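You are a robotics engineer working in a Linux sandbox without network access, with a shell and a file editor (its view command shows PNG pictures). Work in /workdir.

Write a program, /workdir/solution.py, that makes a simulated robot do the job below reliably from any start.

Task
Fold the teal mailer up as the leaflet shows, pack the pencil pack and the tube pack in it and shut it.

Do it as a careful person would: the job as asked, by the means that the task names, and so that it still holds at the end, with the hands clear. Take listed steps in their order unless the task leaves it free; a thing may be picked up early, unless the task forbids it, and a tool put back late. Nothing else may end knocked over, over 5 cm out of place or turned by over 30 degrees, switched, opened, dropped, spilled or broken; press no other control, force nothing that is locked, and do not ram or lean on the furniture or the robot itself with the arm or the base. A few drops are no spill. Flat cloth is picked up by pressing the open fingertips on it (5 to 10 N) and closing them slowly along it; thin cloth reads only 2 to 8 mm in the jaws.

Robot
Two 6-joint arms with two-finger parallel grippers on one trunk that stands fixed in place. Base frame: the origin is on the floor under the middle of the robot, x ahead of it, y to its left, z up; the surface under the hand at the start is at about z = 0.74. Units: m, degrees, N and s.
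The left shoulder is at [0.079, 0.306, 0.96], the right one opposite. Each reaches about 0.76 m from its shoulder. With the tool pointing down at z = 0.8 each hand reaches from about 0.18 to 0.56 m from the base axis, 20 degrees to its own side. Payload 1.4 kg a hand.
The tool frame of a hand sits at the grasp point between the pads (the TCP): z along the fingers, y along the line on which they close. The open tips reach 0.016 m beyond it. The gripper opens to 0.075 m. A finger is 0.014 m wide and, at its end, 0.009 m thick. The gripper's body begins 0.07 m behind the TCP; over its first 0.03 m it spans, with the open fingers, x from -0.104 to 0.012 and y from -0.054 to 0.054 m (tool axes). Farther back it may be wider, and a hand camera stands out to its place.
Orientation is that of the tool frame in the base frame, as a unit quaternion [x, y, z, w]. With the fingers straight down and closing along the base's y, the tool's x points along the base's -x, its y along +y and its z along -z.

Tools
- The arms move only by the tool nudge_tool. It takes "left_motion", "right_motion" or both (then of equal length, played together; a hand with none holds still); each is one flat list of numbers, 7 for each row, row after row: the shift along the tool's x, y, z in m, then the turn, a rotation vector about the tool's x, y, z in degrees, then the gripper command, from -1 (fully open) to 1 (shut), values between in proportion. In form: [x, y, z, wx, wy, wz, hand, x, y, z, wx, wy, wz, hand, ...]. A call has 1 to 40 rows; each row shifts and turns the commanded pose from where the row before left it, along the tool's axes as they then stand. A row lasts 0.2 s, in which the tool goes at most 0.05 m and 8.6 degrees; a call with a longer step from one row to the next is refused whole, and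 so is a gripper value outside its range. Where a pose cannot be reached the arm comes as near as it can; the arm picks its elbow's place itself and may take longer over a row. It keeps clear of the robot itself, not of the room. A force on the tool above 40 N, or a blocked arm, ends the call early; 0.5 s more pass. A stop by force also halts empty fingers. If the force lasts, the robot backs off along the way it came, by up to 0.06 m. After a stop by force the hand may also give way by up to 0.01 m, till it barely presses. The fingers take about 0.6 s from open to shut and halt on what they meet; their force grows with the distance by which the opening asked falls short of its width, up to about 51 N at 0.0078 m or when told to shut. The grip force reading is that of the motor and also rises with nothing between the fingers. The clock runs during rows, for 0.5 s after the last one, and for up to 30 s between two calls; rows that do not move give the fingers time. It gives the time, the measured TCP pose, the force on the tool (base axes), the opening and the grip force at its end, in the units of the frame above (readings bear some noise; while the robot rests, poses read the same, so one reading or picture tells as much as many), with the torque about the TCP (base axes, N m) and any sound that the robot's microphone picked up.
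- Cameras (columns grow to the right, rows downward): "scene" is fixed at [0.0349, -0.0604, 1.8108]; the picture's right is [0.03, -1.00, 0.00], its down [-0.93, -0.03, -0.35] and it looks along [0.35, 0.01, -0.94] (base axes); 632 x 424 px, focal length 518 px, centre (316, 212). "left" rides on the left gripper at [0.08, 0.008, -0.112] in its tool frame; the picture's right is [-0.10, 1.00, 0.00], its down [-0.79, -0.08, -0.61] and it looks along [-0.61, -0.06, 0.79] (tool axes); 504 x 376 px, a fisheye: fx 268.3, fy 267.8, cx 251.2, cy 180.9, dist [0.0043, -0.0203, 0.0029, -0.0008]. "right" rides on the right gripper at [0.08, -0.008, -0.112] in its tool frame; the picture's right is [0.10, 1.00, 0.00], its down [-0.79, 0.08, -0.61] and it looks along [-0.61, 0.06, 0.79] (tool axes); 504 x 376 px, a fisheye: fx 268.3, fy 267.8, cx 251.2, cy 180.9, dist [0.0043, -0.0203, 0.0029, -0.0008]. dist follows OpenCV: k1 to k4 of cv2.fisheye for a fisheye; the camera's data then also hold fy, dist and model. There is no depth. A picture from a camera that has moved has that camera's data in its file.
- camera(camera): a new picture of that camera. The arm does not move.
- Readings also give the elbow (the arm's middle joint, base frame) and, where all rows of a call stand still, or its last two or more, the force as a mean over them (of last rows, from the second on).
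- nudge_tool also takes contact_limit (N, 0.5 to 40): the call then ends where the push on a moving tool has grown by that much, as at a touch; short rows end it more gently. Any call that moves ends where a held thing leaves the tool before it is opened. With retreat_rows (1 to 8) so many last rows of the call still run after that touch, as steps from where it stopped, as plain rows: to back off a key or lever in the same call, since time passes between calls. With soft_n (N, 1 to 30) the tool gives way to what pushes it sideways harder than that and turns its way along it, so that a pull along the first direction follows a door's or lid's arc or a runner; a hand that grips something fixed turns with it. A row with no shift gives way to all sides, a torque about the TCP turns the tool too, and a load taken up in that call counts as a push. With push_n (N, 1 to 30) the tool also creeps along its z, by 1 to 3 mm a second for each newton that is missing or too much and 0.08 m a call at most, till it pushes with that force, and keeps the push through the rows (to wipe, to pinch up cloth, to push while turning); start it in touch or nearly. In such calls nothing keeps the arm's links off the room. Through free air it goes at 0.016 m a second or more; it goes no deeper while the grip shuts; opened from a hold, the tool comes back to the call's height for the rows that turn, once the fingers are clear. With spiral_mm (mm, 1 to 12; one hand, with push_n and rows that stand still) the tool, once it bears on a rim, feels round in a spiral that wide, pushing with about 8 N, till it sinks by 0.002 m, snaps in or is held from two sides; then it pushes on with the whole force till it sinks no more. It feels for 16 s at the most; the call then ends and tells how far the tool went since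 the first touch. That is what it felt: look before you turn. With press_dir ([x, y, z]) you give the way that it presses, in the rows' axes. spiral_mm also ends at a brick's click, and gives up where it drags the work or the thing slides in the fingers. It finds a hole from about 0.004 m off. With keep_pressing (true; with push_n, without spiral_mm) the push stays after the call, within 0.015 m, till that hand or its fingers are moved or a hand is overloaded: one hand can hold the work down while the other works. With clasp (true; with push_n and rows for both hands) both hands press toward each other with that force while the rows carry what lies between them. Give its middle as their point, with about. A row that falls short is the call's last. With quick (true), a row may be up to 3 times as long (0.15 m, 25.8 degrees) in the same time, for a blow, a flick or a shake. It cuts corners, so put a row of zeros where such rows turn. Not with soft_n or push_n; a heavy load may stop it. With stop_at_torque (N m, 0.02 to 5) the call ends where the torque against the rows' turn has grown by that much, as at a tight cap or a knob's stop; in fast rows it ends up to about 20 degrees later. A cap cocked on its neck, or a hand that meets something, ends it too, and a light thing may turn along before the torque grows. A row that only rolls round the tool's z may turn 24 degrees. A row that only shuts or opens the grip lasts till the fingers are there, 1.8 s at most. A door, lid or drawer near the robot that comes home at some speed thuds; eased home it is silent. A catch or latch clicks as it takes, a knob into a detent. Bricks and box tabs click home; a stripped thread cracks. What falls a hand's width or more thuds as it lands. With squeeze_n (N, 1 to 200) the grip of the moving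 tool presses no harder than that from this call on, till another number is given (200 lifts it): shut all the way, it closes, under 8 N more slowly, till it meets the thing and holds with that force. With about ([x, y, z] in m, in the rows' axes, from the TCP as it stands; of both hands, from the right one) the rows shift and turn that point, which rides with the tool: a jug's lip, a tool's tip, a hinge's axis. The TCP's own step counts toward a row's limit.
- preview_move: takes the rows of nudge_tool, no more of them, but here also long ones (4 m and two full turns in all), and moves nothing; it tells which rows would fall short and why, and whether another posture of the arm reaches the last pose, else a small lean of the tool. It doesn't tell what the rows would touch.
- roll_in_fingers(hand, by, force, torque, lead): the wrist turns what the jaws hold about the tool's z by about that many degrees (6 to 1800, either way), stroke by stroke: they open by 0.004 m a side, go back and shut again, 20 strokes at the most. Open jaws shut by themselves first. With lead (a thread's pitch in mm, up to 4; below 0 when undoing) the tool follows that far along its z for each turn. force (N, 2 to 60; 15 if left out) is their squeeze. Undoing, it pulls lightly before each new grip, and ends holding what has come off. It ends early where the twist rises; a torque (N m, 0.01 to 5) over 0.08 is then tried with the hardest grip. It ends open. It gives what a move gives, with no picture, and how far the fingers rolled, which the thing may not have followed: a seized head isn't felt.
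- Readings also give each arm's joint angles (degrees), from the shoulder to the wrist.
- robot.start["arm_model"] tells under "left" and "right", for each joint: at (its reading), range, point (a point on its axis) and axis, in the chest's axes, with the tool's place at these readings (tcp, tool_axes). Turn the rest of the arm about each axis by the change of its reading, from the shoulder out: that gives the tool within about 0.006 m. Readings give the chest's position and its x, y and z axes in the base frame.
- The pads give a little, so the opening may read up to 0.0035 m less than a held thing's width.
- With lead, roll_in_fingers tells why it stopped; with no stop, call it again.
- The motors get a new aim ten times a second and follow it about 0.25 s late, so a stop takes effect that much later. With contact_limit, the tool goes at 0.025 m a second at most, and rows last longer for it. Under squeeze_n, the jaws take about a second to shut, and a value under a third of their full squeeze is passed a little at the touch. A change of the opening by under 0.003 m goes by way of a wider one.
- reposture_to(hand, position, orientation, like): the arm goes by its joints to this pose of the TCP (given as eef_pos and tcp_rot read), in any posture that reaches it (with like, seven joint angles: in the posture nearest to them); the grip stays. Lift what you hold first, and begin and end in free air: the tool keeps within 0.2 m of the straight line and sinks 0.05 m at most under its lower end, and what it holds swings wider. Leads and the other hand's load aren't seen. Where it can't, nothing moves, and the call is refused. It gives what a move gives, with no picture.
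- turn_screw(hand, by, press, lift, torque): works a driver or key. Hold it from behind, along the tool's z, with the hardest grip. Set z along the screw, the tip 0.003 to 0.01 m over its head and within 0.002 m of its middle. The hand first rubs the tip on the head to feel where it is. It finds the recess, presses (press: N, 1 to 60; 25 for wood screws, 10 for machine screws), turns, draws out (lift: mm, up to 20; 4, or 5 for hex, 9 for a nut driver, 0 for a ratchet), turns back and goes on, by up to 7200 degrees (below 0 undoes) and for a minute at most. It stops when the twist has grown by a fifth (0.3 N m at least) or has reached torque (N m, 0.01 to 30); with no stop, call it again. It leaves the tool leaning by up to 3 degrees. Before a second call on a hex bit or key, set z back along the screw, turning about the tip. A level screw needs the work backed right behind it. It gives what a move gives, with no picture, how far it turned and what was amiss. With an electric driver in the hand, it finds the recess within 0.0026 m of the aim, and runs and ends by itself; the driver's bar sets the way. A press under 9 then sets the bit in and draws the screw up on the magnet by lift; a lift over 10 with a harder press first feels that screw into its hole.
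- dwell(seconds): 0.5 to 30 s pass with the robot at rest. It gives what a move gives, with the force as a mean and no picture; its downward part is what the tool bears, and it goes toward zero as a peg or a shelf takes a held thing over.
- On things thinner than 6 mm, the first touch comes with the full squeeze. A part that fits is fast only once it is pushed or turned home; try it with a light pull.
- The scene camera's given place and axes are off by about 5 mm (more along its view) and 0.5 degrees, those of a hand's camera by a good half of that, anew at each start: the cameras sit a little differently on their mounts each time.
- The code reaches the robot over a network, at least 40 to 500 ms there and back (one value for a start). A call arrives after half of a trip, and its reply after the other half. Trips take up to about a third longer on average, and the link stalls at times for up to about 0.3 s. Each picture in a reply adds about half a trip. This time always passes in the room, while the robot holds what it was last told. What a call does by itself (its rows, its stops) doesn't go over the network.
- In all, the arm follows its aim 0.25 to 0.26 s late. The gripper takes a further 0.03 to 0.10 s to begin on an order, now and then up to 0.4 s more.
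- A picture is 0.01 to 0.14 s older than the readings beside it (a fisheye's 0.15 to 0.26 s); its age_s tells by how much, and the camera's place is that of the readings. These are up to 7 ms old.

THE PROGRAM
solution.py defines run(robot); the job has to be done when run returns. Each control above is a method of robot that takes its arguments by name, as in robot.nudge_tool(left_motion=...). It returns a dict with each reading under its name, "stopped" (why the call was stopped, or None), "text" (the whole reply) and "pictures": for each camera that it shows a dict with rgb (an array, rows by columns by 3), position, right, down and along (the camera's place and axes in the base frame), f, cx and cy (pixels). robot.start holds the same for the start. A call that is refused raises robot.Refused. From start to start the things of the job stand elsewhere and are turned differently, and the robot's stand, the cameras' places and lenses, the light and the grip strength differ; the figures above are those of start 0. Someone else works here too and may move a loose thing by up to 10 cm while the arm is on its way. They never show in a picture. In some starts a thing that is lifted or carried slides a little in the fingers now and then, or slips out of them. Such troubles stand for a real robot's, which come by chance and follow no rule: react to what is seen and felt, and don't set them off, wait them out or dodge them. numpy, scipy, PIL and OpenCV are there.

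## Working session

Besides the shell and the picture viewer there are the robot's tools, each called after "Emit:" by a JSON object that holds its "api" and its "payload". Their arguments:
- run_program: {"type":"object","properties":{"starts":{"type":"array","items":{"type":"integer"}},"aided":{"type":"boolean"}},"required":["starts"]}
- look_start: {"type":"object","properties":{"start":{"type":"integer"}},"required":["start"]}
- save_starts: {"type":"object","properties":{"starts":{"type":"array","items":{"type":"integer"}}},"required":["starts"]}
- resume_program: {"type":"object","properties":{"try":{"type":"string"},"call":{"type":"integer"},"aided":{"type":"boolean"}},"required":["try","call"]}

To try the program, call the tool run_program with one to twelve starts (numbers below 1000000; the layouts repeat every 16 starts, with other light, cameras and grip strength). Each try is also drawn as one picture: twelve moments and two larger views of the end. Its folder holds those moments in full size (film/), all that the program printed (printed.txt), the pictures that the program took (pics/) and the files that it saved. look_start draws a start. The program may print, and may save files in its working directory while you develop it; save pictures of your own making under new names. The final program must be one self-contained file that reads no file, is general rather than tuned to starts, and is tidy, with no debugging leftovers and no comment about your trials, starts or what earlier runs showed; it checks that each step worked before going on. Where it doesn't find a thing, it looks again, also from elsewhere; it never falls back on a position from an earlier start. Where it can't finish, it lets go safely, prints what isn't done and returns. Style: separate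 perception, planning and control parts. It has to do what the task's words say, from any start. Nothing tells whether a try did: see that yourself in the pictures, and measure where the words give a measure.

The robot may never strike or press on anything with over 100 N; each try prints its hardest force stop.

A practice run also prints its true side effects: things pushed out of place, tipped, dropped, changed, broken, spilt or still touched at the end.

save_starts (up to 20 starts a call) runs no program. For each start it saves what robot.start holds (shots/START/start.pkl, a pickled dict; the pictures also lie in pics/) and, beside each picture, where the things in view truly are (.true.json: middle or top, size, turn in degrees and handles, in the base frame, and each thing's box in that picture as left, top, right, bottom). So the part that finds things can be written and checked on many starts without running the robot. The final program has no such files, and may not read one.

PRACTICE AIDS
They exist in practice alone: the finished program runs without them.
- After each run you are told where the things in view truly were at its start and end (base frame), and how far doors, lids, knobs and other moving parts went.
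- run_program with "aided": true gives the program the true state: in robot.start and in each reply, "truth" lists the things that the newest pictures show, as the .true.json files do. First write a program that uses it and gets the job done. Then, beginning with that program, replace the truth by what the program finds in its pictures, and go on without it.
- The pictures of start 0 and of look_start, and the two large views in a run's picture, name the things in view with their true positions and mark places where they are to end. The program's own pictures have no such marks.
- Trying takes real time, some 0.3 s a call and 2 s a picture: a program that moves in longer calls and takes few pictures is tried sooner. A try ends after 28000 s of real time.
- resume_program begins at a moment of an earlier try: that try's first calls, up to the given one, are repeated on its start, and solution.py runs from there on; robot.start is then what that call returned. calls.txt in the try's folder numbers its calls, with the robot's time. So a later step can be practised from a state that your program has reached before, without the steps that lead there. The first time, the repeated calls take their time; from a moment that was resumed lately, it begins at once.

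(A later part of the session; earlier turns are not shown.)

```bash
cd /workdir; sed -n 105,150p src/b_perception.py; cat src/b1_finding.py src/b2_planning.py
```

```text
    return [(finger + [0, opening / 2, 0]) * [1, s, 1] for s in (1, -1)] + [body]


def robot_mask(picture, camera, arms, own=None):
    """True where the picture is clear of the robot. arms: hand -> (joint angles, tool pose, opening)."""
    hidden = np.zeros(picture.grey.shape, np.uint8)
    for hand, (q, tool, opening) in arms.items():
        drawn = np.zeros_like(hidden)
        for solid in gripper_solids(opening):
            corners = apply(tool, solid)
            filled = np.concatenate([corners, ((corners[:, None] + corners) / 2).reshape(-1, 3)])
            filled = filled[(filled - camera[:3, 3]) @ camera[:3, 2] > -0.01]
            if len(filled) > 2:
                cv2.fillConvexPoly(drawn, cv2.convexHull(np.round(picture.project(camera, filled)).astype(np.int32)), 1)
        joints = KINEMATICS[hand].chain(q)[1]
        rods = [(joints[5], apply(tool, [-0.044, 0, -0.1]), 0.045), (joints[3], joints[5], 0.05)]
        if hand != own:
            rods += [(joints[1], joints[2], 0.05), (joints[2], joints[3], 0.05),
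                     (apply(tool, [0, 0, -0.11]), apply(tool, [0.085, 0, -0.118]), 0.025)]
        for a, b, radius in rods:
            for p in np.linspace(a, b, 10):
                away = p - camera[:3, 3]
                if away @ camera[:3, 2] > 0.02:
                    size = picture.focal[0] * np.arcsin(min(radius / np.linalg.norm(away), 1.0))
                    cv2.circle(drawn, tuple(int(c) for c in picture.project(camera, p)), int(size), 1, -1)
        grow = 7 if hand == own or own is None else 21
        hidden |= cv2.dilate(drawn, np.ones((grow, grow), np.uint8))
    if picture.dist is not None:
        rows, columns = np.indices(hidden.shape)
        hidden[np.hypot(columns - picture.centre[0], rows - picture.centre[1]) > 268] = 1
    hidden[:3], hidden[-3:], hidden[:, :3], hidden[:, -3:] = 1, 1, 1, 1
    return hidden == 0


def _outline_samples():
    rows = []
    for k, panel in enumerate(PANELS):
        for side, (a, b) in enumerate(zip(panel.outline, np.roll(panel.outline, -1, 0))):
            count = max(1, int(np.linalg.norm(b - a) / (4 * MM)))
            for t in (np.arange(count) + 0.5) / count:
                p = a + (b - a) * t
                beyond = p + panel.normals[side] * MM
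                joined = [j for j, other in enumerate(PANELS) if side in panel.creases and j != k
                          and (PARENT[j] == k or PARENT[k] == j) and other.contains(beyond)]
                if not (panel.name == "front" and abs(p[0]) < 12 * MM and p[1] < -0.1):
                    rows.append((k, p, panel.along[side], panel.normals[side], joined[0] if joined else -1))
from b_perception import *


class Chart:
    """A picture redrawn as a plan of the things at one height."""

    def __init__(self, sighting, height, step, middle=(0.47, 0.0), half=(0.39, 0.7)):
        self.picture, self.camera = sighting.picture, sighting.camera(sighting.belief.x)
        self.height, self.step, self.origin = height, step, np.subtract(middle, half)
        xs, ys = (np.arange(0, 2 * h, step) + o for h, o in zip(half, self.origin))
        self.points = np.stack([*np.meshgrid(xs, ys, indexing="ij"), np.full((len(xs), len(ys)), height)], -1)
        self.pixels = self.picture.project(self.camera, self.points).astype(np.float32)
        self.seen = self.draw(sighting.clear & sighting.table) > 0.99

    def draw(self, channel):
        return cv2.remap(channel.astype(np.float32), self.pixels, None, cv2.INTER_LINEAR)

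    def cells(self, points):
        """The columns and rows that these points cover."""
        eye = self.camera[:3, 3]
        cast_down = eye + (points - eye) * (eye[2] - self.height) / np.maximum(eye[2] - points[..., 2:], 0.02)
        return ((cast_down[..., :2] - self.origin) / self.step)[..., ::-1]

    def mailer(self, M, angles):
        return [self.cells(apply(T, panel.outline)) for T, panel in zip(panel_poses(M, angles), PANELS)]


def locate_mailer(sighting):
    """Where a mailer with the believed creases best covers the teal of a picture, and the share that it covers."""
    chart, angles = Chart(sighting, TABLE, 5 * MM), sighting.belief.x[Belief.ANGLES]
    votes = (np.where(chart.draw(sighting.picture.teal) > TEAL, 1, -1) * chart.seen).astype(np.float32)
    size = 2 * int(0.3 / chart.step) + 1
    near = cv2.boxFilter(np.maximum(votes, 0), -1, (size // 3, size // 3), borderType=cv2.BORDER_CONSTANT)
    spot, yaws = chart.points[np.unravel_index(near.argmax(), near.shape)], range(-180, 180, 6)
    for _ in range(2):
        results = []
        for yaw in yaws:
            shape = fill((size, size), [cells - chart.cells(spot) + size // 2 for cells in chart.mailer(table_pose(*spot[:2], yaw), angles)])
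            score = cv2.filter2D(votes, -1, shape.astype(np.float32), borderType=cv2.BORDER_CONSTANT)
            results.append((score.max(), yaw, score.argmax(), shape.sum()))
        best = max(results)
        spot = chart.points.reshape(-1, 3)[best[2]]
        yaws = {result[1] + d for result in sorted(results)[-8:] for d in (-2, 0, 2)}
    return table_pose(*spot[:2], best[1]), best[0] / (best[3] + 1)


def track(belief, view, leaflet, random):
    """The best fit to a view: near the belief, else farther from it, else wherever the teal is."""
    fit = Sighting(belief, view, leaflet).fit(random)
    if not fit.good:
        loose = copy.deepcopy(belief)
        loose.disturb(0.02, 8)
        fit = max(fit, Sighting(loose, view, leaflet).fit(random), key=lambda f: f.merit + 8 * (f is fit))
        if fit.agreement < 0.85 or not fit.sound:
            loose.expect_place(locate_mailer(fit.sighting)[0], 0.015, 6)
            fit = max(fit, Sighting(loose, view, leaflet).fit(random), key=lambda f: f.merit + 15 * (f is fit))
    return fit


def find_leaflet(sighting):
    """Points on the leaflet's lowest drawings: the teal that is not the mailer's."""
    chart, belief = Chart(sighting, TABLE + 0.015, 4 * MM, (0.65, 0), (0.3, 0.7)), sighting.belief
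    mailer = fill(chart.seen.shape, chart.mailer(belief.place(), belief.x[Belief.ANGLES]))
    rest = (chart.draw(sighting.picture.teal) > 0.22) & chart.seen & (cv2.dilate(mailer, np.ones((9, 9))) == 0)
    rest = cv2.morphologyEx(rest.astype(np.uint8), cv2.MORPH_OPEN, np.ones((4, 4)))
    count, labels = cv2.connectedComponents(cv2.dilate(rest, np.ones((25, 25))))
    if rest.sum() < 100:
        return np.zeros((0, 2))
    drawings = chart.points[(labels == 1 + np.bincount(labels[rest > 0])[1:].argmax()) & (rest > 0), :2]
    return drawings[drawings[:, 0] < drawings[:, 0].min() + 0.08]


def find_table_edge(sighting):
    """How far ahead the table begins: the farthest long straight border before the robot."""
    chart = Chart(sighting, TABLE, 4 * MM, (0.23, 0), (0.15, 0.6))
    colour = np.log(chart.draw(sighting.picture.rgb) + 12)
    usable = chart.seen & (cv2.dilate(chart.draw(sighting.picture.teal), np.ones((3, 3))) < 0.2)
    change = abs(colour[4:] - colour[:-4]).max(2)
    for row in reversed(range(len(change))):
        both = usable[row] & usable[row + 4]
        if both.sum() > 30 and np.median(change[row, both]) > 0.12:
            return float(chart.points[row, 0, 0])
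    return float(chart.points[0, 0, 0])


class Pack:
    """One of the things to be packed: its size, how much a colour looks like its top, and its place in the box."""

    def __init__(self, name, size, likeness, contrast, berth):
        self.name, self.size, self.likeness, self.contrast = name, np.array(size) * MM, likeness, contrast
        self.berth = np.array(berth) * MM

    def points(self, P):
        return apply(P, np.array([[u, v, 1] for u in np.linspace(-0.5, 0.5, 7) for v in (-0.5, 0, 0.5)]) * self.size)


PACKS = [Pack("pencil pack", (100, 40, 17), lambda c: (c[..., 0] - c[..., 2]) / (c.mean(-1) + 60), 0.3, (3, 7, 3)),
         Pack("tube pack", (72, 38, 17), lambda c: np.log(c.min(-1) + 60), 0.08, (8, 7, 20))]


def find_pack(sighting, pack, base, near=None, radius=0.15):
    """The pose of a pack lying at the height base, from the four sides of its top, and how clear they are."""
    step = 2.5 * MM if near is None else 1.5 * MM
    chart = Chart(sighting, base + pack.size[2], step, *(((0.46, 0), (0.32, 0.62)) if near is None else (near[:2], (radius, radius))))
    look = pack.likeness(chart.draw(sighting.picture.rgb)).astype(np.float32)
    teal = chart.draw(sighting.picture.teal) > TEAL
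    if base < TABLE + CARD / 2 and (chart.seen & ~teal).any():
        look[cv2.dilate(teal.astype(np.uint8), np.ones((3, 3))) > 0] = np.median(look[chart.seen & ~teal])
    layers = np.dstack([look, chart.seen.astype(np.float32)])
    span = np.arange(-int(0.06 / step), int(0.06 / step) + 1) * step

    def score(yaw, middle, size):
        """For each cell of a square turned by yaw, how clear the sides of a pack centred there are."""
        spin = np.array([[cosd(yaw), sind(yaw)], [-sind(yaw), cosd(yaw)]])
        to_chart = np.column_stack([spin, middle - spin @ [size // 2, size // 2]])
        turned = cv2.warpAffine(layers, to_chart, (size, size), flags=cv2.INTER_LINEAR | cv2.WARP_INVERSE_MAP)
        sides = []
        for axis, sense in ((0, 1), (0, -1), (1, 1), (1, -1)):
            out = sense * span - pack.size[axis] / 2
            across = -out * np.exp(-0.5 * (out / (1.4 * step)) ** 2)
            across, along = across / across.clip(0).sum(), abs(span) < pack.size[1 - axis] / 2 - 2 * MM
            fall, seen = (cv2.sepFilter2D(turned[..., k], -1, *(along / along.sum(), kernel)[::1 - 2 * axis])
                          for k, kernel in enumerate((across, abs(across))))
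            sides.append(np.tanh(fall / pack.contrast) * (seen > 1.9))
        return np.mean(sides, 0) * 0.6 + np.min(sides, 0) * 0.4, to_chart

    def peak(yaw, middle, size):
        values, to_chart = score(yaw, middle, size)
        return values.max(), yaw, to_chart @ [*np.unravel_index(values.argmax(), values.shape)[::-1], 1]

    whole = np.array(look.shape[::-1])
    _, yaw, cell = max((peak(yaw, whole / 2, int(np.hypot(*whole))) for yaw in range(0, 180, 6)), key=lambda found: found[0])
    fine = [peak(yaw + d, cell, len(span) + 12) for d in range(-6, 7)]
    quality = max(found[0] for found in fine)
    weights = [max(found[0] - 0.95 * quality, 0) + 1e-12 for found in fine]
    yaw, cell = (np.average([found[k] for found in fine], 0, weights) for k in (1, 2))
    return pose([*(chart.origin + cell[::-1] * step), base], turn(UP, yaw)), float(quality)


class Room:
    """What stands around the mailer: the table's near edge, the leaflet's footprint and the loose packs."""

    def __init__(self):
        self.edge, self.foot, self.leaflet, self.packs = 0.0, 0.9, np.zeros((0, 2)), {}

    def chart(self, sightings):
        self.edge = max(find_table_edge(sighting) for sighting in sightings)
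        drawings = np.vstack([find_leaflet(sighting) for sighting in sightings])
        if len(drawings):
            self.foot, left, right = drawings[:, 0].min() - 0.025, drawings[:, 1].max() + 0.04, drawings[:, 1].min() - 0.04
            self.leaflet = np.array([[x, y] for x in (self.foot, self.foot + 0.2) for y in (left, right)])

    def leaflet_points(self):
        ys = np.arange(self.leaflet[1, 1], self.leaflet[0, 1] + 0.02, 0.02) if len(self.leaflet) else []
        return np.reshape([[self.foot + 0.8 * up, y, TABLE + up] for up in np.arange(0, 0.25, 0.02) for y in ys], (-1, 3))

    def points(self, but=None):
        return np.vstack([self.leaflet_points()] + [pack.points(P) for pack, P in self.packs.items() if pack is not but])
from b1_finding import *
# ======================================================================================
# Planning
# ======================================================================================

OPEN = 0.075
FINGER = 8 * MM
STIFFNESS = np.array([80, 80, 80, 10, 10, 10.0])
STICTION = np.radians([0.28, 0.88, 0.53, 0.52, 0.42, 0.45])
SAG = np.radians([0, 0, -0.22, 0.08, -0.05, 0])


class Setback(Exception):
    """A step did not go as planned."""


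class Way:
    """A true tool pose, the jaws' opening, and the force and torque to exert at a point of the tool."""

    def __init__(self, T, opening=None, force=(0, 0, 0), point=(0, 0, TIP), torque=(0, 0, 0)):
        self.T, self.opening = T, opening
        self.force, self.point, self.torque = (np.array(v, float) for v in (force, point, torque))

    def toward(self, other, t):
        def mix(a, b):
            return a * (1 - t) + b * t

        point = mix(self.point, other.point)
        R = between(self.T, other.T, t)[:3, :3]
        p = mix(apply(self.T, point), apply(other.T, point)) - R @ point
        return Way(pose(p, R), mix(self.opening, other.opening), mix(self.force, other.force), point,
                   mix(self.torque, other.torque))

    def wrench(self):
        return np.concatenate([self.force, np.cross(self.T[:3, :3] @ self.point, self.force) + self.torque])


BALLS = np.array([[0, 0, 9], [92, 0, -123], [-50, 0, -90], [-44, 0, -166]]) * MM


def trunk_gap(T):
    """How far a hand keeps from the robot's own trunk and shoulders."""
    P = apply(T, BALLS)
    gaps = np.hypot(np.maximum(P[:, 0] - 0.153, 0), np.maximum(P[:, 2] - 0.86, 0)) - [0.025, 0.025, 0.07, 0.08]
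    return min(gaps.min(), np.hypot(T[0, 3] - 0.06, abs(T[1, 3]) - 0.3) - 0.2)


def hand_gap(A, B):
    """How far two hands keep from each other."""
    radii = np.array([0.025, 0.025, 0.07, 0.07])
    return (np.linalg.norm(apply(A, BALLS)[:, None] - apply(B, BALLS), axis=2) - radii[:, None] - radii).min()


def comfort(hand, way, M=np.eye(4)):
    """The least margin of a way given in the frame M, in degrees to a joint's limit or millimetres to the trunk."""
    kinematics, T = KINEMATICS[hand], M @ way.T
    q = kinematics.solve(T)
    margin = -90.0 if q is None else min(kinematics.slack(q), trunk_gap(T) / MM)
    if margin > 0 and np.linalg.norm(way.force) > 4:
        q = q + kinematics.jacobian(q).T @ (way.wrench().reshape(2, 3) @ M[:3, :3].T).ravel() / STIFFNESS
        margin = min(margin, kinematics.slack(q + [0, 0, 0.1, 0, 0, 0]), trunk_gap(kinematics.forward(q)) / MM)
    return margin


def least_comfort(hand, ways, M=np.eye(4)):
    least = np.inf
    for way in ways:
        least = min(least, comfort(hand, way, M))
        if least < 0:
            break
    return least


def cuboid(xs, ys, zs):
    return np.array([[x, y, z] for x in xs for y in ys for z in zs]) * MM


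FINGER_SOLIDS = [cuboid((-7, 7), (0, 8), (-12, 16)), gripper_solids(0)[0] - [0, 0, 3 * MM]]
HAND_SOLIDS = [cuboid((-104, 12), (-54, 54), (-70, -100)), cuboid((-85, 0), (-40, 40), (-100, -200)),
               cuboid((0, 85), (-10, 10), (-105, -122)), cuboid((72, 114), (-24, 24), (-98, -145))]
FINGER_FACES, HAND_FACES = ([ConvexHull(solid).equations for solid in solids] for solids in (FINGER_SOLIDS, HAND_SOLIDS))


def thing_gap(T, opening, points):
    """How far a hand keeps from these points."""
    local = (points - T[:3, 3]) @ T[:3, :3]
    local = np.vstack([local[np.linalg.norm(local + [0, 0, 0.08], axis=1) < 0.22], [0, 0, 0.1]])
    folded = np.column_stack([local[:, 0], abs(local[:, 1]) - opening / 2, local[:, 2]])
    return min((X @ faces[:, :3].T + faces[:, 3]).max(1).min()
               for X, solids in ((folded, FINGER_FACES), (local, HAND_FACES)) for faces in solids)


def room_gap(T, opening, points):
    """How far a hand keeps from the table and from these points."""
    finger = np.vstack(FINGER_SOLIDS) + [0, opening / 2, 0]
    corners = np.vstack(HAND_SOLIDS + [finger, finger * [1, -1, 1]])
    return min(thing_gap(T, opening, points), apply(T, corners)[:, 2].min() - TABLE)


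def raised(hand, T, lift):
    """A reachable pose this much above T, leaning toward the shoulder as far as it must."""
    p = T[:3, 3] + UP * lift
    home = unit((KINEMATICS[hand].shoulder - p) * [1, 1, 0])
    tilt = np.cross(T[:3, 2], -UP)
    upright = exp_rot(unit(tilt) * np.arccos(np.clip(-T[2, 2], -1, 1))) @ T[:3, :3]
    easy = pose(p, turn(np.cross(UP, home), 35) @ upright)
    options = [between(pose(p, T[:3, :3]), easy, t) for t in np.linspace(0, 1, 7)]
    return next((S for S in options if comfort(hand, Way(S)) > 8), None)


def line(A, B):
    count = steps(A, B, 0.025, 8)
    return [between(A, B, (k + 1) / count) for k in range(count)]


def swing(hand, A, B):
    """Poses from A to B that turn each joint evenly and do not dip."""
    kinematics = KINEMATICS[hand]
    a, b = kinematics.solve(A), kinematics.solve(B)
    count = max(steps(A, B, 0.04, 8), int(np.degrees(abs(b - a).max()) / 8) + 1)
    poses = []
    for t in np.arange(1, count + 1) / count:
        T = kinematics.forward(a + (b - a) * t)
        high = shifted(T, UP * max(A[2, 3] * (1 - t) + B[2, 3] * t - T[2, 3], 0))
        poses.append(high if kinematics.margin(high) > 3 else T)
    return poses


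def route(hand, start, goal, points, other):
    """Ways through free air from start to goal, clear of the points and of the other hand's pose."""
    if KINEMATICS[hand].margin(goal.T) < 0:
        raise Setback(f"the {hand} hand cannot reach {np.round(goal.T[:3, 3], 3)}")

    def gap(T, opening):
        return min(room_gap(T, opening, points), hand_gap(T, other) + 0.02, trunk_gap(T) + 0.02)

    opening = max(start.opening, goal.opening)
    ends = [(way.T[:3, 3], gap(way.T, way.opening)) for way in (start, goal)]
    best = (-np.inf, None)
    for height in np.arange(0.74, 1.07, 0.04):
        A, B = (raised(hand, way.T, max(height - way.T[2, 3], 0)) if height > way.T[2, 3] else way.T for way in (start, goal))
        if A is None or B is None:
            continue
        ways = [Way(T, start.opening) for T in line(start.T, A)] + [Way(T, opening) for T in swing(hand, A, B)]
        ways += [Way(T, goal.opening) for T in line(B, goal.T)]
        slack = min(min(gap(way.T, way.opening) - min(0.03, *(g + 0.3 * np.linalg.norm(way.T[:3, 3] - p) for p, g in ends)),
                        KINEMATICS[hand].margin(way.T)) for way in ways)
        if slack > best[0]:
            best = (slack, ways)
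        if slack > -2 * MM:
            break
    if best[0] < -0.03:
        raise Setback(f"the {hand} hand finds no free way to {np.round(goal.T[:3, 3], 3)}")
    return best[1][:-1] + [goal]
```

```bash
cd /workdir; cat src/b3_strokes.py src/b4_plans.py
```

```text
from b2_planning import *


def perch(hand, x=0.30, y=0.27, z=0.99, roll=25):
    """Open jaws high over the table, the camera looking ahead and inward."""
    return Way(pose([x, y * SIDE[hand], z], aim(0, 0, 180 - roll * SIDE[hand])), OPEN)


PERCHES = [(), (0.40, 0.16, 0.95, 0), (0.42, 0.40, 0.95, -10), (0.27, 0.16, 0.97, 60)]


def aim(lean_u, lean_v, roll):
    """A hand that points down, leans toward +u and +v, and has its camera at the azimuth roll."""
    return exp_rot(np.radians([-lean_v, lean_u, 0])) @ frame(-UP, np.array([cosd(roll), sind(roll), 0]))


def at(M, p, R, side=1, opening=0, force=(0, 0, 0), point=(0, 0, TIP)):
    """The way that puts a point of the tool at p in the frame M, mirrored in u for side -1; p and opening in mm."""
    flip, handed = np.array([side, 1, 1]), np.array([1, side, 1])
    point = np.array(point) * handed
    R = flip[:, None] * R * handed
    T = pose(np.array(p) * MM * flip - R @ point, R)
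    return Way(M @ T, opening * MM, M[:3, :3] @ (np.array(force) * flip), point)


def backed(way, back, up=0.0):
    """The way drawn back along the fingers and raised."""
    return Way(shifted(way.T, UP * up - way.T[:3, 2] * back), way.opening)


def ray(degrees):
    return np.array([cosd(degrees), sind(degrees)])


def tip_corners(R):
    """The corners of the shut fingertips from their middle, in mm."""
    return np.array([[x, y, 0] for x in (-7, 7) for y in (-8, 8)]) @ R.T


def rest_angle(peak):
    """Where a crease springs back to from this angle."""
    return max(0.6 * (peak - 14), 0.0)


class Handle:
    """A place on a flap's free edge and how a hand is turned to it. x runs outward from the crease, in mm."""

    PRESS, HEEL, STANDING = 26, -45.5, 36

    def __init__(self, name, hand, sense, along, pitch=0):
        panel = PANELS[INDEX[name]]
        out = np.cross(UP, panel.axis)
        self.name, self.hand, self.sense, self.along, self.pitch = name, hand, sense, along, pitch
        self.length = ((panel.outline - panel.hinge) @ out).max() / MM
        self.frame = pose(panel.hinge + panel.axis * along * MM, np.column_stack([out, -panel.axis, UP]))
        self.root, self.lift = self.length - 77, 48 if name == "tuck" else 40

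    def way(self, M, x, w, lean, offset=0, opening=0, force=(0, 0), pitched=1.0):
        """The fingertips' middle, or a point offset outward from it, at x and w; the hand leans outward."""
        R = aim(lean, 0, -90 * self.sense) @ turn(EY, self.pitch * pitched)
        return at(M @ self.frame, (x, 0, w), R, 1, opening, (force[0], 0, force[1]), (0, -self.sense * offset * MM, TIP))

    def where(self, M, T, offset):
        return apply(inverse(M @ self.frame) @ T, [0, -self.sense * offset * MM, TIP])[::2] / MM

    def held(self, M, angle, depth, opening=0, up=0, press=0):
        x, w = (self.length - depth) * ray(angle)
        return self.way(M, x, w + 1.5 + up, 90 - angle, 0, opening, (0, -press))

    def pinching(self, M, x, w, lift=0.0, press=0, heel=HEEL, opening=75):
        """The inner finger's heel on the flap's root; the hand tips inward about it by this share of the lift."""
        return self.way(M, x, w, 2.5 - lift * (self.lift + 2.5), heel, opening, (0, -press), lift ** 2)

    def pinch_ways(self, M):
        """The extremes of a pinch: one finger presses beside the crease while the other lifts the edge."""
        return [self.pinching(M, self.root, 60)] + [self.pinching(M, self.root, 0, lift, self.PRESS) for lift in (1, 0, 0.5, 0.75)]

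    def entry(self, M, angle, depth, standing):
        """The ways by which the jaws close on a standing flap from above, or on a low one from beyond its edge."""
        if standing:
            x, w = (self.length - depth / 2) * cosd(angle), (self.length - depth) * sind(angle)
            astride = self.way(M, x, w, 2, 0, 24).toward(self.held(M, 88, depth, 24), 0.3)
            return {"near": [self.way(M, x, w + 45, 2, 0, 40)], "astride": [self.way(M, x, w, 2, 0, 40)],
                    "close": [astride, self.held(M, 88, depth, 12), self.held(M, 88, depth)]}
        x, w = self.length * ray(angle) + [8.3 - 0.62 * depth, -6.9 - 0.79 * depth]
        w = max(w, 5.5)
        return {"near": [self.way(M, x + 30, w + up, 38, 26, 36) for up in (50, 10)],
                "astride": [self.way(M, x + out, w, 38, 26, 36) for out in (25, 0)],
                "close": [self.way(M, x, w + 2, 38, 13, 10), self.held(M, 57, depth, 5), self.held(M, 62, depth)]}


def back_wall_ways(M, handle):
    """With the tuck clamped: pull back wall and lid up taut; then, clamped on the lid, fold the wall over and back."""
    def chain(wall, lid, tuck, beyond, opening=0, pull=0):
        x, w = 58 * ray(wall) + 99.5 * ray(lid) + beyond * ray(tuck)
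        return handle.way(M, x, w + 1.5, 90 - tuck, 0, opening, pull * ray(lid))

    def deep(wall, push, opening=0, beyond=-24):
        lid = 44 + (wall - 42) * 0.22
        return chain(wall, lid, lid, beyond, opening, -push)

    return {"pull": [chain(t, t, max(57, t), 33, pull=4) for t in (5, 15, 30, 45, 60, 70, 80)],
            "lower": [chain(t, t, max(48, t), 33, pull=2) for t in (65, 52, 42)],
            "open": [chain(42, 44, 46, 33, 40)], "slide": [deep(42, 0, 40)], "clamp": [deep(42, 0)],
            "fold": [deep(*key) for key in ((55, 0), (70, 0), (85, 0), (100, 0), (115, 2), (130, 4), (142, 5), (150, 8))],
            "crease": [deep(*key) for key in ((158, 12), (165, 16), (170, 22))],
            "stand": [deep(*key) for key in ((160, 10), (145, 4), (130, 0), (115, 0), (100, 0), (92, 0))],
            "free": [deep(92, 0, 70)], "leave": [deep(92, 0, 70, 70)]}


def floor_hold(M, side, up=0, press=0):
    return at(M, (20, -20, 3 + up), aim(0, -28, 0), side, 0, (0, 0, -press), (0, FINGER, TIP))


def front_hold(M, side, u, w, lean, opening=0, wall=90, press=0):
    return at(M, (u, -51.5 - 50 * cosd(wall), w), aim(lean, 0, 0), side, opening, (0, 0, -press))


# Fingertip u, v, w; the hand's leans and roll; the ear's angle where it is being pushed.
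EAR_KEYS = {
    "back": [(160, 104, 60, 55, 0, -86, None), (140, 104, 27, 60, 4, -84, None), (103, 102, 24, 61, 4, -82, None),
             (105, 72, 24, 60, 2, -86, -20), (116, 49, 23, 55, 0, -90, 20), (109, 30, 22, 50, -14, -100, 60),
             (89, 19, 21, 44, -24, -114, 100), (70, 23, 21, 44, -28, -124, 135), (59, 31, 21, 42, -28, -136, 162)],
    "front": [(126, -85, 70, 35, -16, -134, None), (117, -78, 20, 35, -14, -134, None),
              (119, -50, 20, 35, -14, -136, 20), (109, -29, 20, 35, -12, -144, 60),
              (89, -19, 20, 33, -5, -152, 100), (69, -23, 19, 35, 3, -154, 135), (58, -32, 19, 35, 10, -154, 162)]}


def ear_ways(M, side, wall):
    """A shut fingertip gets behind an ear, sweeps it in well past square, and leaves."""
    keys, sense = EAR_KEYS[wall], 1 if wall == "back" else -1

    def way(key, push=True):
        force, a = np.zeros(3), key[6]
        if push and a is not None:
            along, across = np.array([cosd(a), -sense * sind(a), 0]), np.array([sind(a), sense * cosd(a), 0])
            force = (0.4 * max(a, 0) + 12) / 27 * (0.45 * along - across)
        return at(M, key[:3], aim(*key[3:6]), side, 0, force)

    behind = sum(key[6] is None for key in keys)
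    leave = [keys[-2], keys[-3], (112, sense * 24, 24, *keys[-4][3:]), (125, sense * 10, 76, *keys[-4][3:])]
    return {"above": [way(keys[0])], "behind": [way(key) for key in keys[1:behind]],
            "hook": [way(key) for key in keys[behind:-4]], "sweep": [way(key) for key in keys[-4:]],
            "leave": [way(key, False) for key in leave]}


def ear_grip(M, side, wall, opening, up=0, press=0):
    """Jaws astride the back ear, with the back wall at this angle."""
    R = turn(EX, wall - 90)
    return at(M, R @ [0, -24, 40] + [85, 51.5, 1.5 + up], R @ aim(0, -25, -90), side, opening, (0, -press / 2, -press))


# The three creases of a side flap; the fingertip's distance along the inner wall; lean; opening; push.
SIDE_KEYS = [(26, 14, 6, 38, 42, 0, 0.6), (45, 20, 9, 38, 40, 0, 0.8), (72, 25, 10, 37, 38, 20, 1), (90, 42, 15, 35, 35, 42, 1.5),
             (90, 72, 20, 32, 32, 50, 2), (90, 85, 37, 34, 18, 45, 2.5), (90, 88, 57, 38, 2, 36, 2.5), (90, 86, 71, 41, -8, 33, 2),
             (90, 80, 100, 42, -8, 15.5, 0), (90, 85, 95, 42, 0, 9.7, 0)]


def side_way(M, side, key, curl=0):
    """The inner finger on the inner wall, which may be curled up already; the other finger keeps outside the outer wall."""
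    outer, top, inner, along, lean, opening, push = key
    inner = max(inner, min(curl, 45))
    normal = np.insert(ray(outer + top + inner - 90), 1, 0)
    u, w = [88, 1.5] + 58.3 * ray(outer) + 6.7 * ray(outer + top) + along * ray(outer + top + inner)
    R = turn(EY, lean) @ aim(0, -12, -90)
    corner = min((np.array([0, opening / 2 + y, 0]) for y in (0, 8)), key=lambda c: R @ c @ normal)
    return at(M, [u, -10, w] + 1.5 * normal - R @ corner, R, side, opening, -push * normal)


def side_tip(M, side, u, w):
    return at(M, (u, -10, w), turn(EY, 42) @ aim(0, -12, -90), side)


def tilted(M, side, degrees):
    """The mailer raised on this side, about the other end of its floor."""
    edge, R = np.array([-side * HALF_LENGTH, 0, 0]), turn(EY, -side * degrees)
    return M @ pose(edge - R @ edge, R)


def wall_hold(M, side, opening, up=0, press=0):
    """Jaws astride a finished side wall."""
    return Way(shifted(side_way(M, side, SIDE_KEYS[-1]).T, UP * up * MM), opening * MM, -UP * press)


def ridge_way(M, side, w, press=0):
    return at(M, (81, 0, w), aim(15, -12, 0), side, 0, (0, 0, -press))


def lid_frame(back, lid):
    """From the lid's crease: u, along the lid, and toward its inner face."""
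    return pose(np.array([0, *([51.5, 1.5] + 58 * ray(back))]) * MM, turn(EX, back + lid))


def raise_lid_ways(M, lid):
    """Open jaws slide over the lid's right edge, stand it up and clamp it."""
    def way(frame_, p, attitude, opening, rear=True, press=0):
        point = (0, -opening / 2 * MM * rear, TIP)
        return at(M, apply(frame_, np.array(p) * MM) / MM, aim(*attitude), 1, opening, (0, 0, -press), point)

    leaning, upright = lid_frame(89, lid - 89), lid_frame(89, 1)
    return {"astride": [way(leaning, (42, 72, -7), (60, 5, -42), 75, False)],
            "raise": [way(leaning, (52, 70, -12), (57, 4, -34), 70), way(lid_frame(89, -25), (52, 60, -5), (51, 2, -18), 60),
                      way(upright, (50, 55, -2), (45, 0, 0), 40)],
            "clamp": [way(upright, (50, 55, 0), (45, 0, 0), 0)], "hold": [way(upright, (50, 55, 0), (45, 0, 0), 0, press=7)]}


class Wing:
    """How a hand rolls one of the lid's wings flat against the lid, and then holds the lid there."""

    def __init__(self, side, lean, roll, along, clamp):
        self.side, self.lean, self.roll, self.along, self.clamp = side, lean, roll, along, clamp
        self.name, self.hand = "wing" + TAG[side], HAND_AT[side]

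    def on_lid(self, M, p, lid=0, opening=0, force=(0, 0, 0)):
        L = lid_frame(90, lid)
        return at(M, apply(L, np.array(p) * MM) / MM, turn(EX, lid) @ aim(self.lean, 0, self.roll), self.side, opening, L[:3, :3] @ force)

    def key(self, M, angle, radius=35, push=1, behind=13):
        """One finger on the wing's outer face; the other keeps behind the lid."""
        u, inward = 77 + radius * cosd(angle) + 1.5 * sind(angle), radius * sind(angle) - 1.5 * cosd(angle)
        pad = inward - 8 * np.clip((105 - angle) / 30, 0, 1)
        rear = min(pad, -behind)
        force = push * (angle > 0) * 1.7 * (0.4 * angle + 12) / radius * np.array([-sind(angle), 0, cosd(angle)])
        return self.on_lid(M, (u + 7 * cosd(self.lean), self.along - 7 * sind(self.lean), (pad + rear) / 2), 0, pad - rear, force)

    def ways(self, M):
        return {"above": [backed(self.key(M, -20), 0.015, 0.04)], "behind": [self.key(M, -20)],
                "turn": [self.key(M, *key) for key in ((5, 34), (25, 36), (45, 39), (65, 39))],
                "roll": [self.key(M, angle) for angle in (85, 105, 125)],
                "clamp": [self.key(M, 140, 30, behind=10), self.on_lid(M, self.clamp)],
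                "hold": [self.on_lid(M, self.clamp, force=(0, -2.5, 0))],
                "leave": [self.on_lid(M, self.clamp)] + [self.key(M, angle, push=0) for angle in (140, 120, 95, 75)]
                + [Way(shifted(self.key(M, 75).T, M[:3, :3] @ [self.side * 0.05, 0, 0.04]))]}


LEFT_WING, RIGHT_WING = Wing(-1, 62, 180, 62, (60, 60, 1.5)), Wing(1, 45, 0, 58, (52, 53, 1.5))


def tuck_way(M, lid, tuck, lean, radius=38, push=1, off=0):
    """A shut fingertip on the tuck's outer face; the lid's angle counts from upright."""
    R, normal = aim(42, lean, 0), np.array([0, *ray(lid + tuck)])
    p = np.array([0, *([51.5, 59.5] + 99.5 * ray(90 + lid) + radius * ray(90 + lid + tuck))])
    force = -normal * push * (tuck > 0) * 2.7 * (0.4 * tuck + 12) / radius
    return at(M, p + normal * (1.5 + off - (tip_corners(R) @ normal).min()), R, 1, 0, force)


# The tuck flap's angle and the hand's lean; then, call by call, the lid's angle and the tuck flap's.
TUCK_KEYS = [(5, 4), (25, 4), (45, 3), (65, 0), (85, -3), (100, -6), (114, -8)]
STEER_KEYS = [[(lid, 114) for lid in range(5, 31, 5)], [(lid, 114) for lid in range(35, 56, 5)], [(60, 114), (64, 113)], [(68, 111), (71, 109)]]


def steer_ways(M, lid, tuck):
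    """Both hands lower the lid: the left one turns it, the right one keeps the tuck bent in."""
    finger = tuck_way(M, lid, tuck, max(-8 - lid / 4, -22), 38 - lid / 8)
    clamp = LEFT_WING.on_lid(M, LEFT_WING.clamp, lid, force=(0, 0, (0.4 * lid + 12) / 20))
    clamp.force += -finger.force - 2 * UP
    return clamp, finger


def lid_top(M, v, w, press=0):
    return at(M, (0, v, w), aim(30, -10, 0), 1, 0, (0, 0, -press))
from b3_strokes import *

HOME = np.eye(4)
DEPTH = 18


class Stations:
    """Where the mailer lies for each part of the work; for side 1 the right hand folds the long walls."""

    def __init__(self, room, side):
        def ahead(wish, clearance):
            return min(max(wish, room.edge + 0.08), room.foot - clearance)

        self.side = side
        self.front = table_pose(ahead(0.36, 0.225), -0.10 * side, -90 - 85 * side)
        self.back = table_pose(ahead(0.38, 0.225), -0.03 * side, -90 - 90 * side)
        self.sides = table_pose(ahead(0.40, 0.22), 0, -90)
        self.lid = table_pose(ahead(0.395, 0.22), 0.025, -100)


def apart(A, B):
    """The distance and the turn between two poses on the table."""
    return np.linalg.norm(A[:2, 3] - B[:2, 3]), abs(wrap(yaw_of(A) - yaw_of(B)))


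def slide(M, goal, shape, room):
    """Poses along the table from M to the goal that keep a mailer of this shape off the leaflet."""
    distance, degrees = apart(M, goal)
    count, poses = max(int(distance / 0.03), int(degrees / 10)) + 1, []
    for t in np.arange(1, count + 1) / count:
        S = table_pose(*(M[:2, 3] * (1 - t) + goal[:2, 3] * t), yaw_of(M) + t * wrap(yaw_of(goal) - yaw_of(M)))
        beyond = (shape @ S[0, :3] - 0.8 * shape[:, 2]).max() + S[0, 3] - room.foot + 0.012
        poses.append(shifted(S, -EX * max(beyond, 0)))
    return poses


class Hop:
    """One carry of the mailer by a flap, which is first pinched up if it lies flat."""

    def __init__(self, pinch, handle, standing, angle, path, margin):
        self.pinch, self.handle, self.standing, self.angle, self.path, self.margin = pinch, handle, standing, angle, path, margin


class Porter:
    """Plans how the mailer is carried to a goal by its flaps, in one hop or by way of a second hold."""

    PLACES = {"front": (-60, -30, 30, 60), "tuck": (-35, 0, 35), "inner+": (-30, 0, 30), "inner-": (-30, 0, 30)}
    COST = {"front": 0.0, "tuck": 0.4, "inner+": 0.5, "inner-": 0.5}

    def __init__(self, belief, room):
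        self.room, self.ways = room, {}
        self.angles = {name: belief.angle(name) for name in self.PLACES} if belief.angle("back") < 20 else {"front": belief.angle("front")}
        self.places = self.PLACES if len(self.angles) > 1 else {"front": (-30, 30)}
        self.shape = apply(inverse(belief.place()), belief.points())
        self.handles = {name: [Handle(name, hand, sense, along, pitch) for hand in HANDS for sense in (1, -1)
                               for along in self.places[name] for pitch in (-20, 0, 20)] for name in self.angles}

    def margin(self, handle, M, make, *settings):
        key = (handle, make.__name__, settings)
        if key not in self.ways:
            ways = make(HOME, *settings)
            self.ways[key] = sum(ways.values(), []) if isinstance(ways, dict) else ways if isinstance(ways, list) else [ways]
        return least_comfort(handle.hand, self.ways[key], M)

    def pinch(self, name, M):
        """The best handle for pinching a flap up with both fingers over the table, and its margin."""
        def margin(handle):
            tips = apply(M @ handle.frame, np.array([[handle.root, 0, 0], [handle.length + 14, 0, 0]]) * MM)[:, 0]
            support = min(tips.min() - self.room.edge, self.room.foot - 0.02 - tips.max()) / MM
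            least = support if support < 0 else min(support, self.margin(handle, M, handle.pinch_ways))
            return min(least, 10 + least / 100) if handle.pitch else least

        return max(((margin(handle), handle) for handle in self.handles[name]), key=lambda option: option[0])

    def holds(self, name, angle, M):
        """The ways to get hold of a flap at M, as hops that go nowhere yet."""
        margin, pinch = self.pinch(name, M) if angle < 14 else (90, None)
        if margin <= 0:
            return []
        standing, angle = angle >= Handle.STANDING, round(angle) if angle >= 14 else 25
        hops = [Hop(pinch, handle, standing, held, [], min(margin, self.margin(handle, M, handle.entry, angle, DEPTH, standing)))
                for handle in self.handles[name] for held in ((88,) if standing or name == "front" else (62, 88))]
        return [hop for hop in hops if hop.margin > 0]

    def along(self, hop, path):
        margin = hop.margin
        for M in path[::-2]:
            margin = min(margin, self.margin(hop.handle, M, hop.handle.held, hop.angle, DEPTH))
            if margin < 0:
                break
        return Hop(hop.pinch, hop.handle, hop.standing, hop.angle, path, margin)

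    def cost(self, hop, onward=90):
        margin = min(hop.margin, onward)
        strain = 0.3 * (hop.handle.name != "front" and hop.angle > 62) + abs(hop.handle.pitch) / 200
        return self.COST[hop.handle.name] + strain + 8 / min(margin - 1, 25) if margin > 2 else np.inf

    def stopovers(self, M, goal):
        turn_by = wrap(yaw_of(goal) - yaw_of(M))
        for yaw in yaw_of(M) + np.sign(turn_by) * np.arange(0, abs(turn_by) + 1, 15):
            for x in (0.35, 0.39, 0.43, 0.47):
                for y in (-0.15, -0.075, 0, 0.075, 0.15):
                    path = slide(M, table_pose(x, y, yaw), self.shape, self.room)
                    points = apply(path[-1], self.shape)[:, 0]
                    if points.mean() > self.room.edge + 0.05 and points.min() > 0.12:
                        yield path

    def plan(self, M, goals):
        """The cheapest first hop, and the goal that it leads to."""
        holds = [hop for name, angle in self.angles.items() for hop in self.holds(name, angle, M)]
        options = []
        for goal in goals:
            path = slide(M, goal, self.shape, self.room)
            hops = [self.along(hop, path) for hop in holds]
            options += [(self.cost(hop) + (hop.handle.name != "front"), hop, goal) for hop in hops if hop.handle.name == "front"]
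        if min((option[0] for option in options), default=np.inf) > 1.3:
            for goal in goals:
                for path in self.stopovers(M, goal):
                    hops = [hop for hop in (self.along(hop, path) for hop in holds) if hop.margin > 2]
                    rest = slide(path[-1], goal, self.shape, self.room)
                    for by_front in {hop.handle.name == "front" for hop in hops}:
                        second = self.holds("front", 45 if by_front else self.angles["front"], path[-1])
                        onward = max((self.along(hop, rest).margin for hop in second), default=0)
                        further = 0 if onward > 2 else 3 + apart(path[-1], goal)[1] / 30
                        options += [(1 + further + len(path) / 100 + self.cost(hop, 90 if further else onward), hop, goal)
                                    for hop in hops if (hop.handle.name == "front") == by_front]
        for cost, hop, goal in sorted(options, key=lambda option: option[0]):
            if cost < np.inf and self.clear(hop, M):
                return hop, goal
        raise Setback("no hand can carry the mailer from where it lies")

    def clear(self, hop, M):
        leaflet = self.room.leaflet_points()
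        ways = hop.handle.entry(M, 45 if hop.standing else 25, DEPTH, hop.standing)["near"]
        ways += [hop.handle.held(S, hop.angle, DEPTH) for S in hop.path] + (hop.pinch.pinch_ways(M) if hop.pinch else [])
        return all(thing_gap(way.T, way.opening, leaflet) > 0.01 for way in ways)


def working_area(M, path, stations, room):
    """Points on the table that the mailer and the fingers will pass over."""
    flat = mailer_points(HOME, np.zeros(len(PANELS) - 1))[::3]
    cross = np.vstack([flat[abs(flat[:, 1]) < 0.06], cuboid((-245, 245), (-30, 0, 30), (0,))])
    poses = [M] + path + slide(path[-1], stations.front, flat, room) + slide(stations.front, stations.back, flat, room)
    areas = [apply(S, flat) for S in poses] + [apply(stations.back, cuboid((-40, 0, 40), (300,), (0,)))]
    return np.vstack(areas + [apply(S, cross) for S in slide(stations.back, stations.sides, cross, room)])[:, :2]


def distance_to(area, pack, P):
    return cKDTree(area).query(pack.points(P)[:, :2])[0].min()


def parking_places(pack, P, area, room):
    """Places on the pack's side of the table, clear of the area and handy for its hand, the best first."""
    side = np.sign(P[1, 3]) or 1
    taken = np.vstack([area, room.points(but=pack)[:, :2]])
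    places = [table_pose(x, y * side, yaw) for x in np.arange(max(room.edge + 0.08, 0.34), 0.56, 0.04)
              for y in (0.26, 0.31, 0.36, 0.41, 0.46) for yaw in (0, 45, 90, 135)]
    tree = cKDTree(taken)

    def merit(Q):
        gap = tree.query(pack.points(Q)[:, :2])[0].min()
        return 8 * min(gap, 0.06) - np.hypot(Q[0, 3] - 0.42, abs(Q[1, 3]) - 0.33)

    return sorted(places, key=merit, reverse=True)[:12]


class Transfer:
    """A hand's pose in a pack's frame before and after the jaws shut, and its pose where it sets the pack down."""

    def __init__(self, hand, pick, grip, place, margin):
        self.hand, self.pick, self.grip, self.place, self.margin = hand, pick, grip, place, margin


def plan_transfer(pack, P, places, points, opening, awkward=False):
    """The best way to move a pack to one of the places; awkward grips, askew or off its middle, only if allowed."""
    def margin(hand, T, width):
        least = min(comfort(hand, Way(T)), comfort(hand, Way(shifted(T, UP * 0.07))), 25)
        return least if least < 3 else min(least, 2 * thing_gap(T, width, points) / MM)

    options = []
    for hand, roll, pitch, skew, along in itertools.product(
            HANDS, (0, 180), (-25, -10, 0, 10, 25), (0, -15, 15, -30, 30)[:1 + 4 * awkward], (0, -0.25, 0.25)[:1 + 2 * awkward]):
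        R = aim(0, 0, roll) @ turn(EY, pitch)
        grip = pose([along * pack.size[0], 0, 0.006 + 0.007 * sind(abs(pitch))] - R[:, 2] * TIP, R)
        pick = pose(R=turn(UP, skew)) @ grip
        first = margin(hand, P @ pick, opening)
        strain = abs(pitch) / 10 + abs(skew) / 3 + 16 * abs(along)
        for rank, half_turn in itertools.product(range(len(places) if first > 3 else 0), (0, 180)):
            place = places[rank] @ pose(R=turn(UP, half_turn)) @ grip
            if KINEMATICS[hand].margin(place) > 3:
                options.append((first - strain - rank / 2, Transfer(hand, pick, grip, place, first)))
    best, best_score = None, -np.inf
    for bound, transfer in sorted(options, key=lambda option: -option[0]):
        if bound < best_score:
            break
        second = margin(transfer.hand, transfer.place, pack.size[1] + 0.008)
        score = bound - max(transfer.margin - second, 0)
        if second > 3 and score > best_score:
            best, best_score = transfer, score
    return best
```

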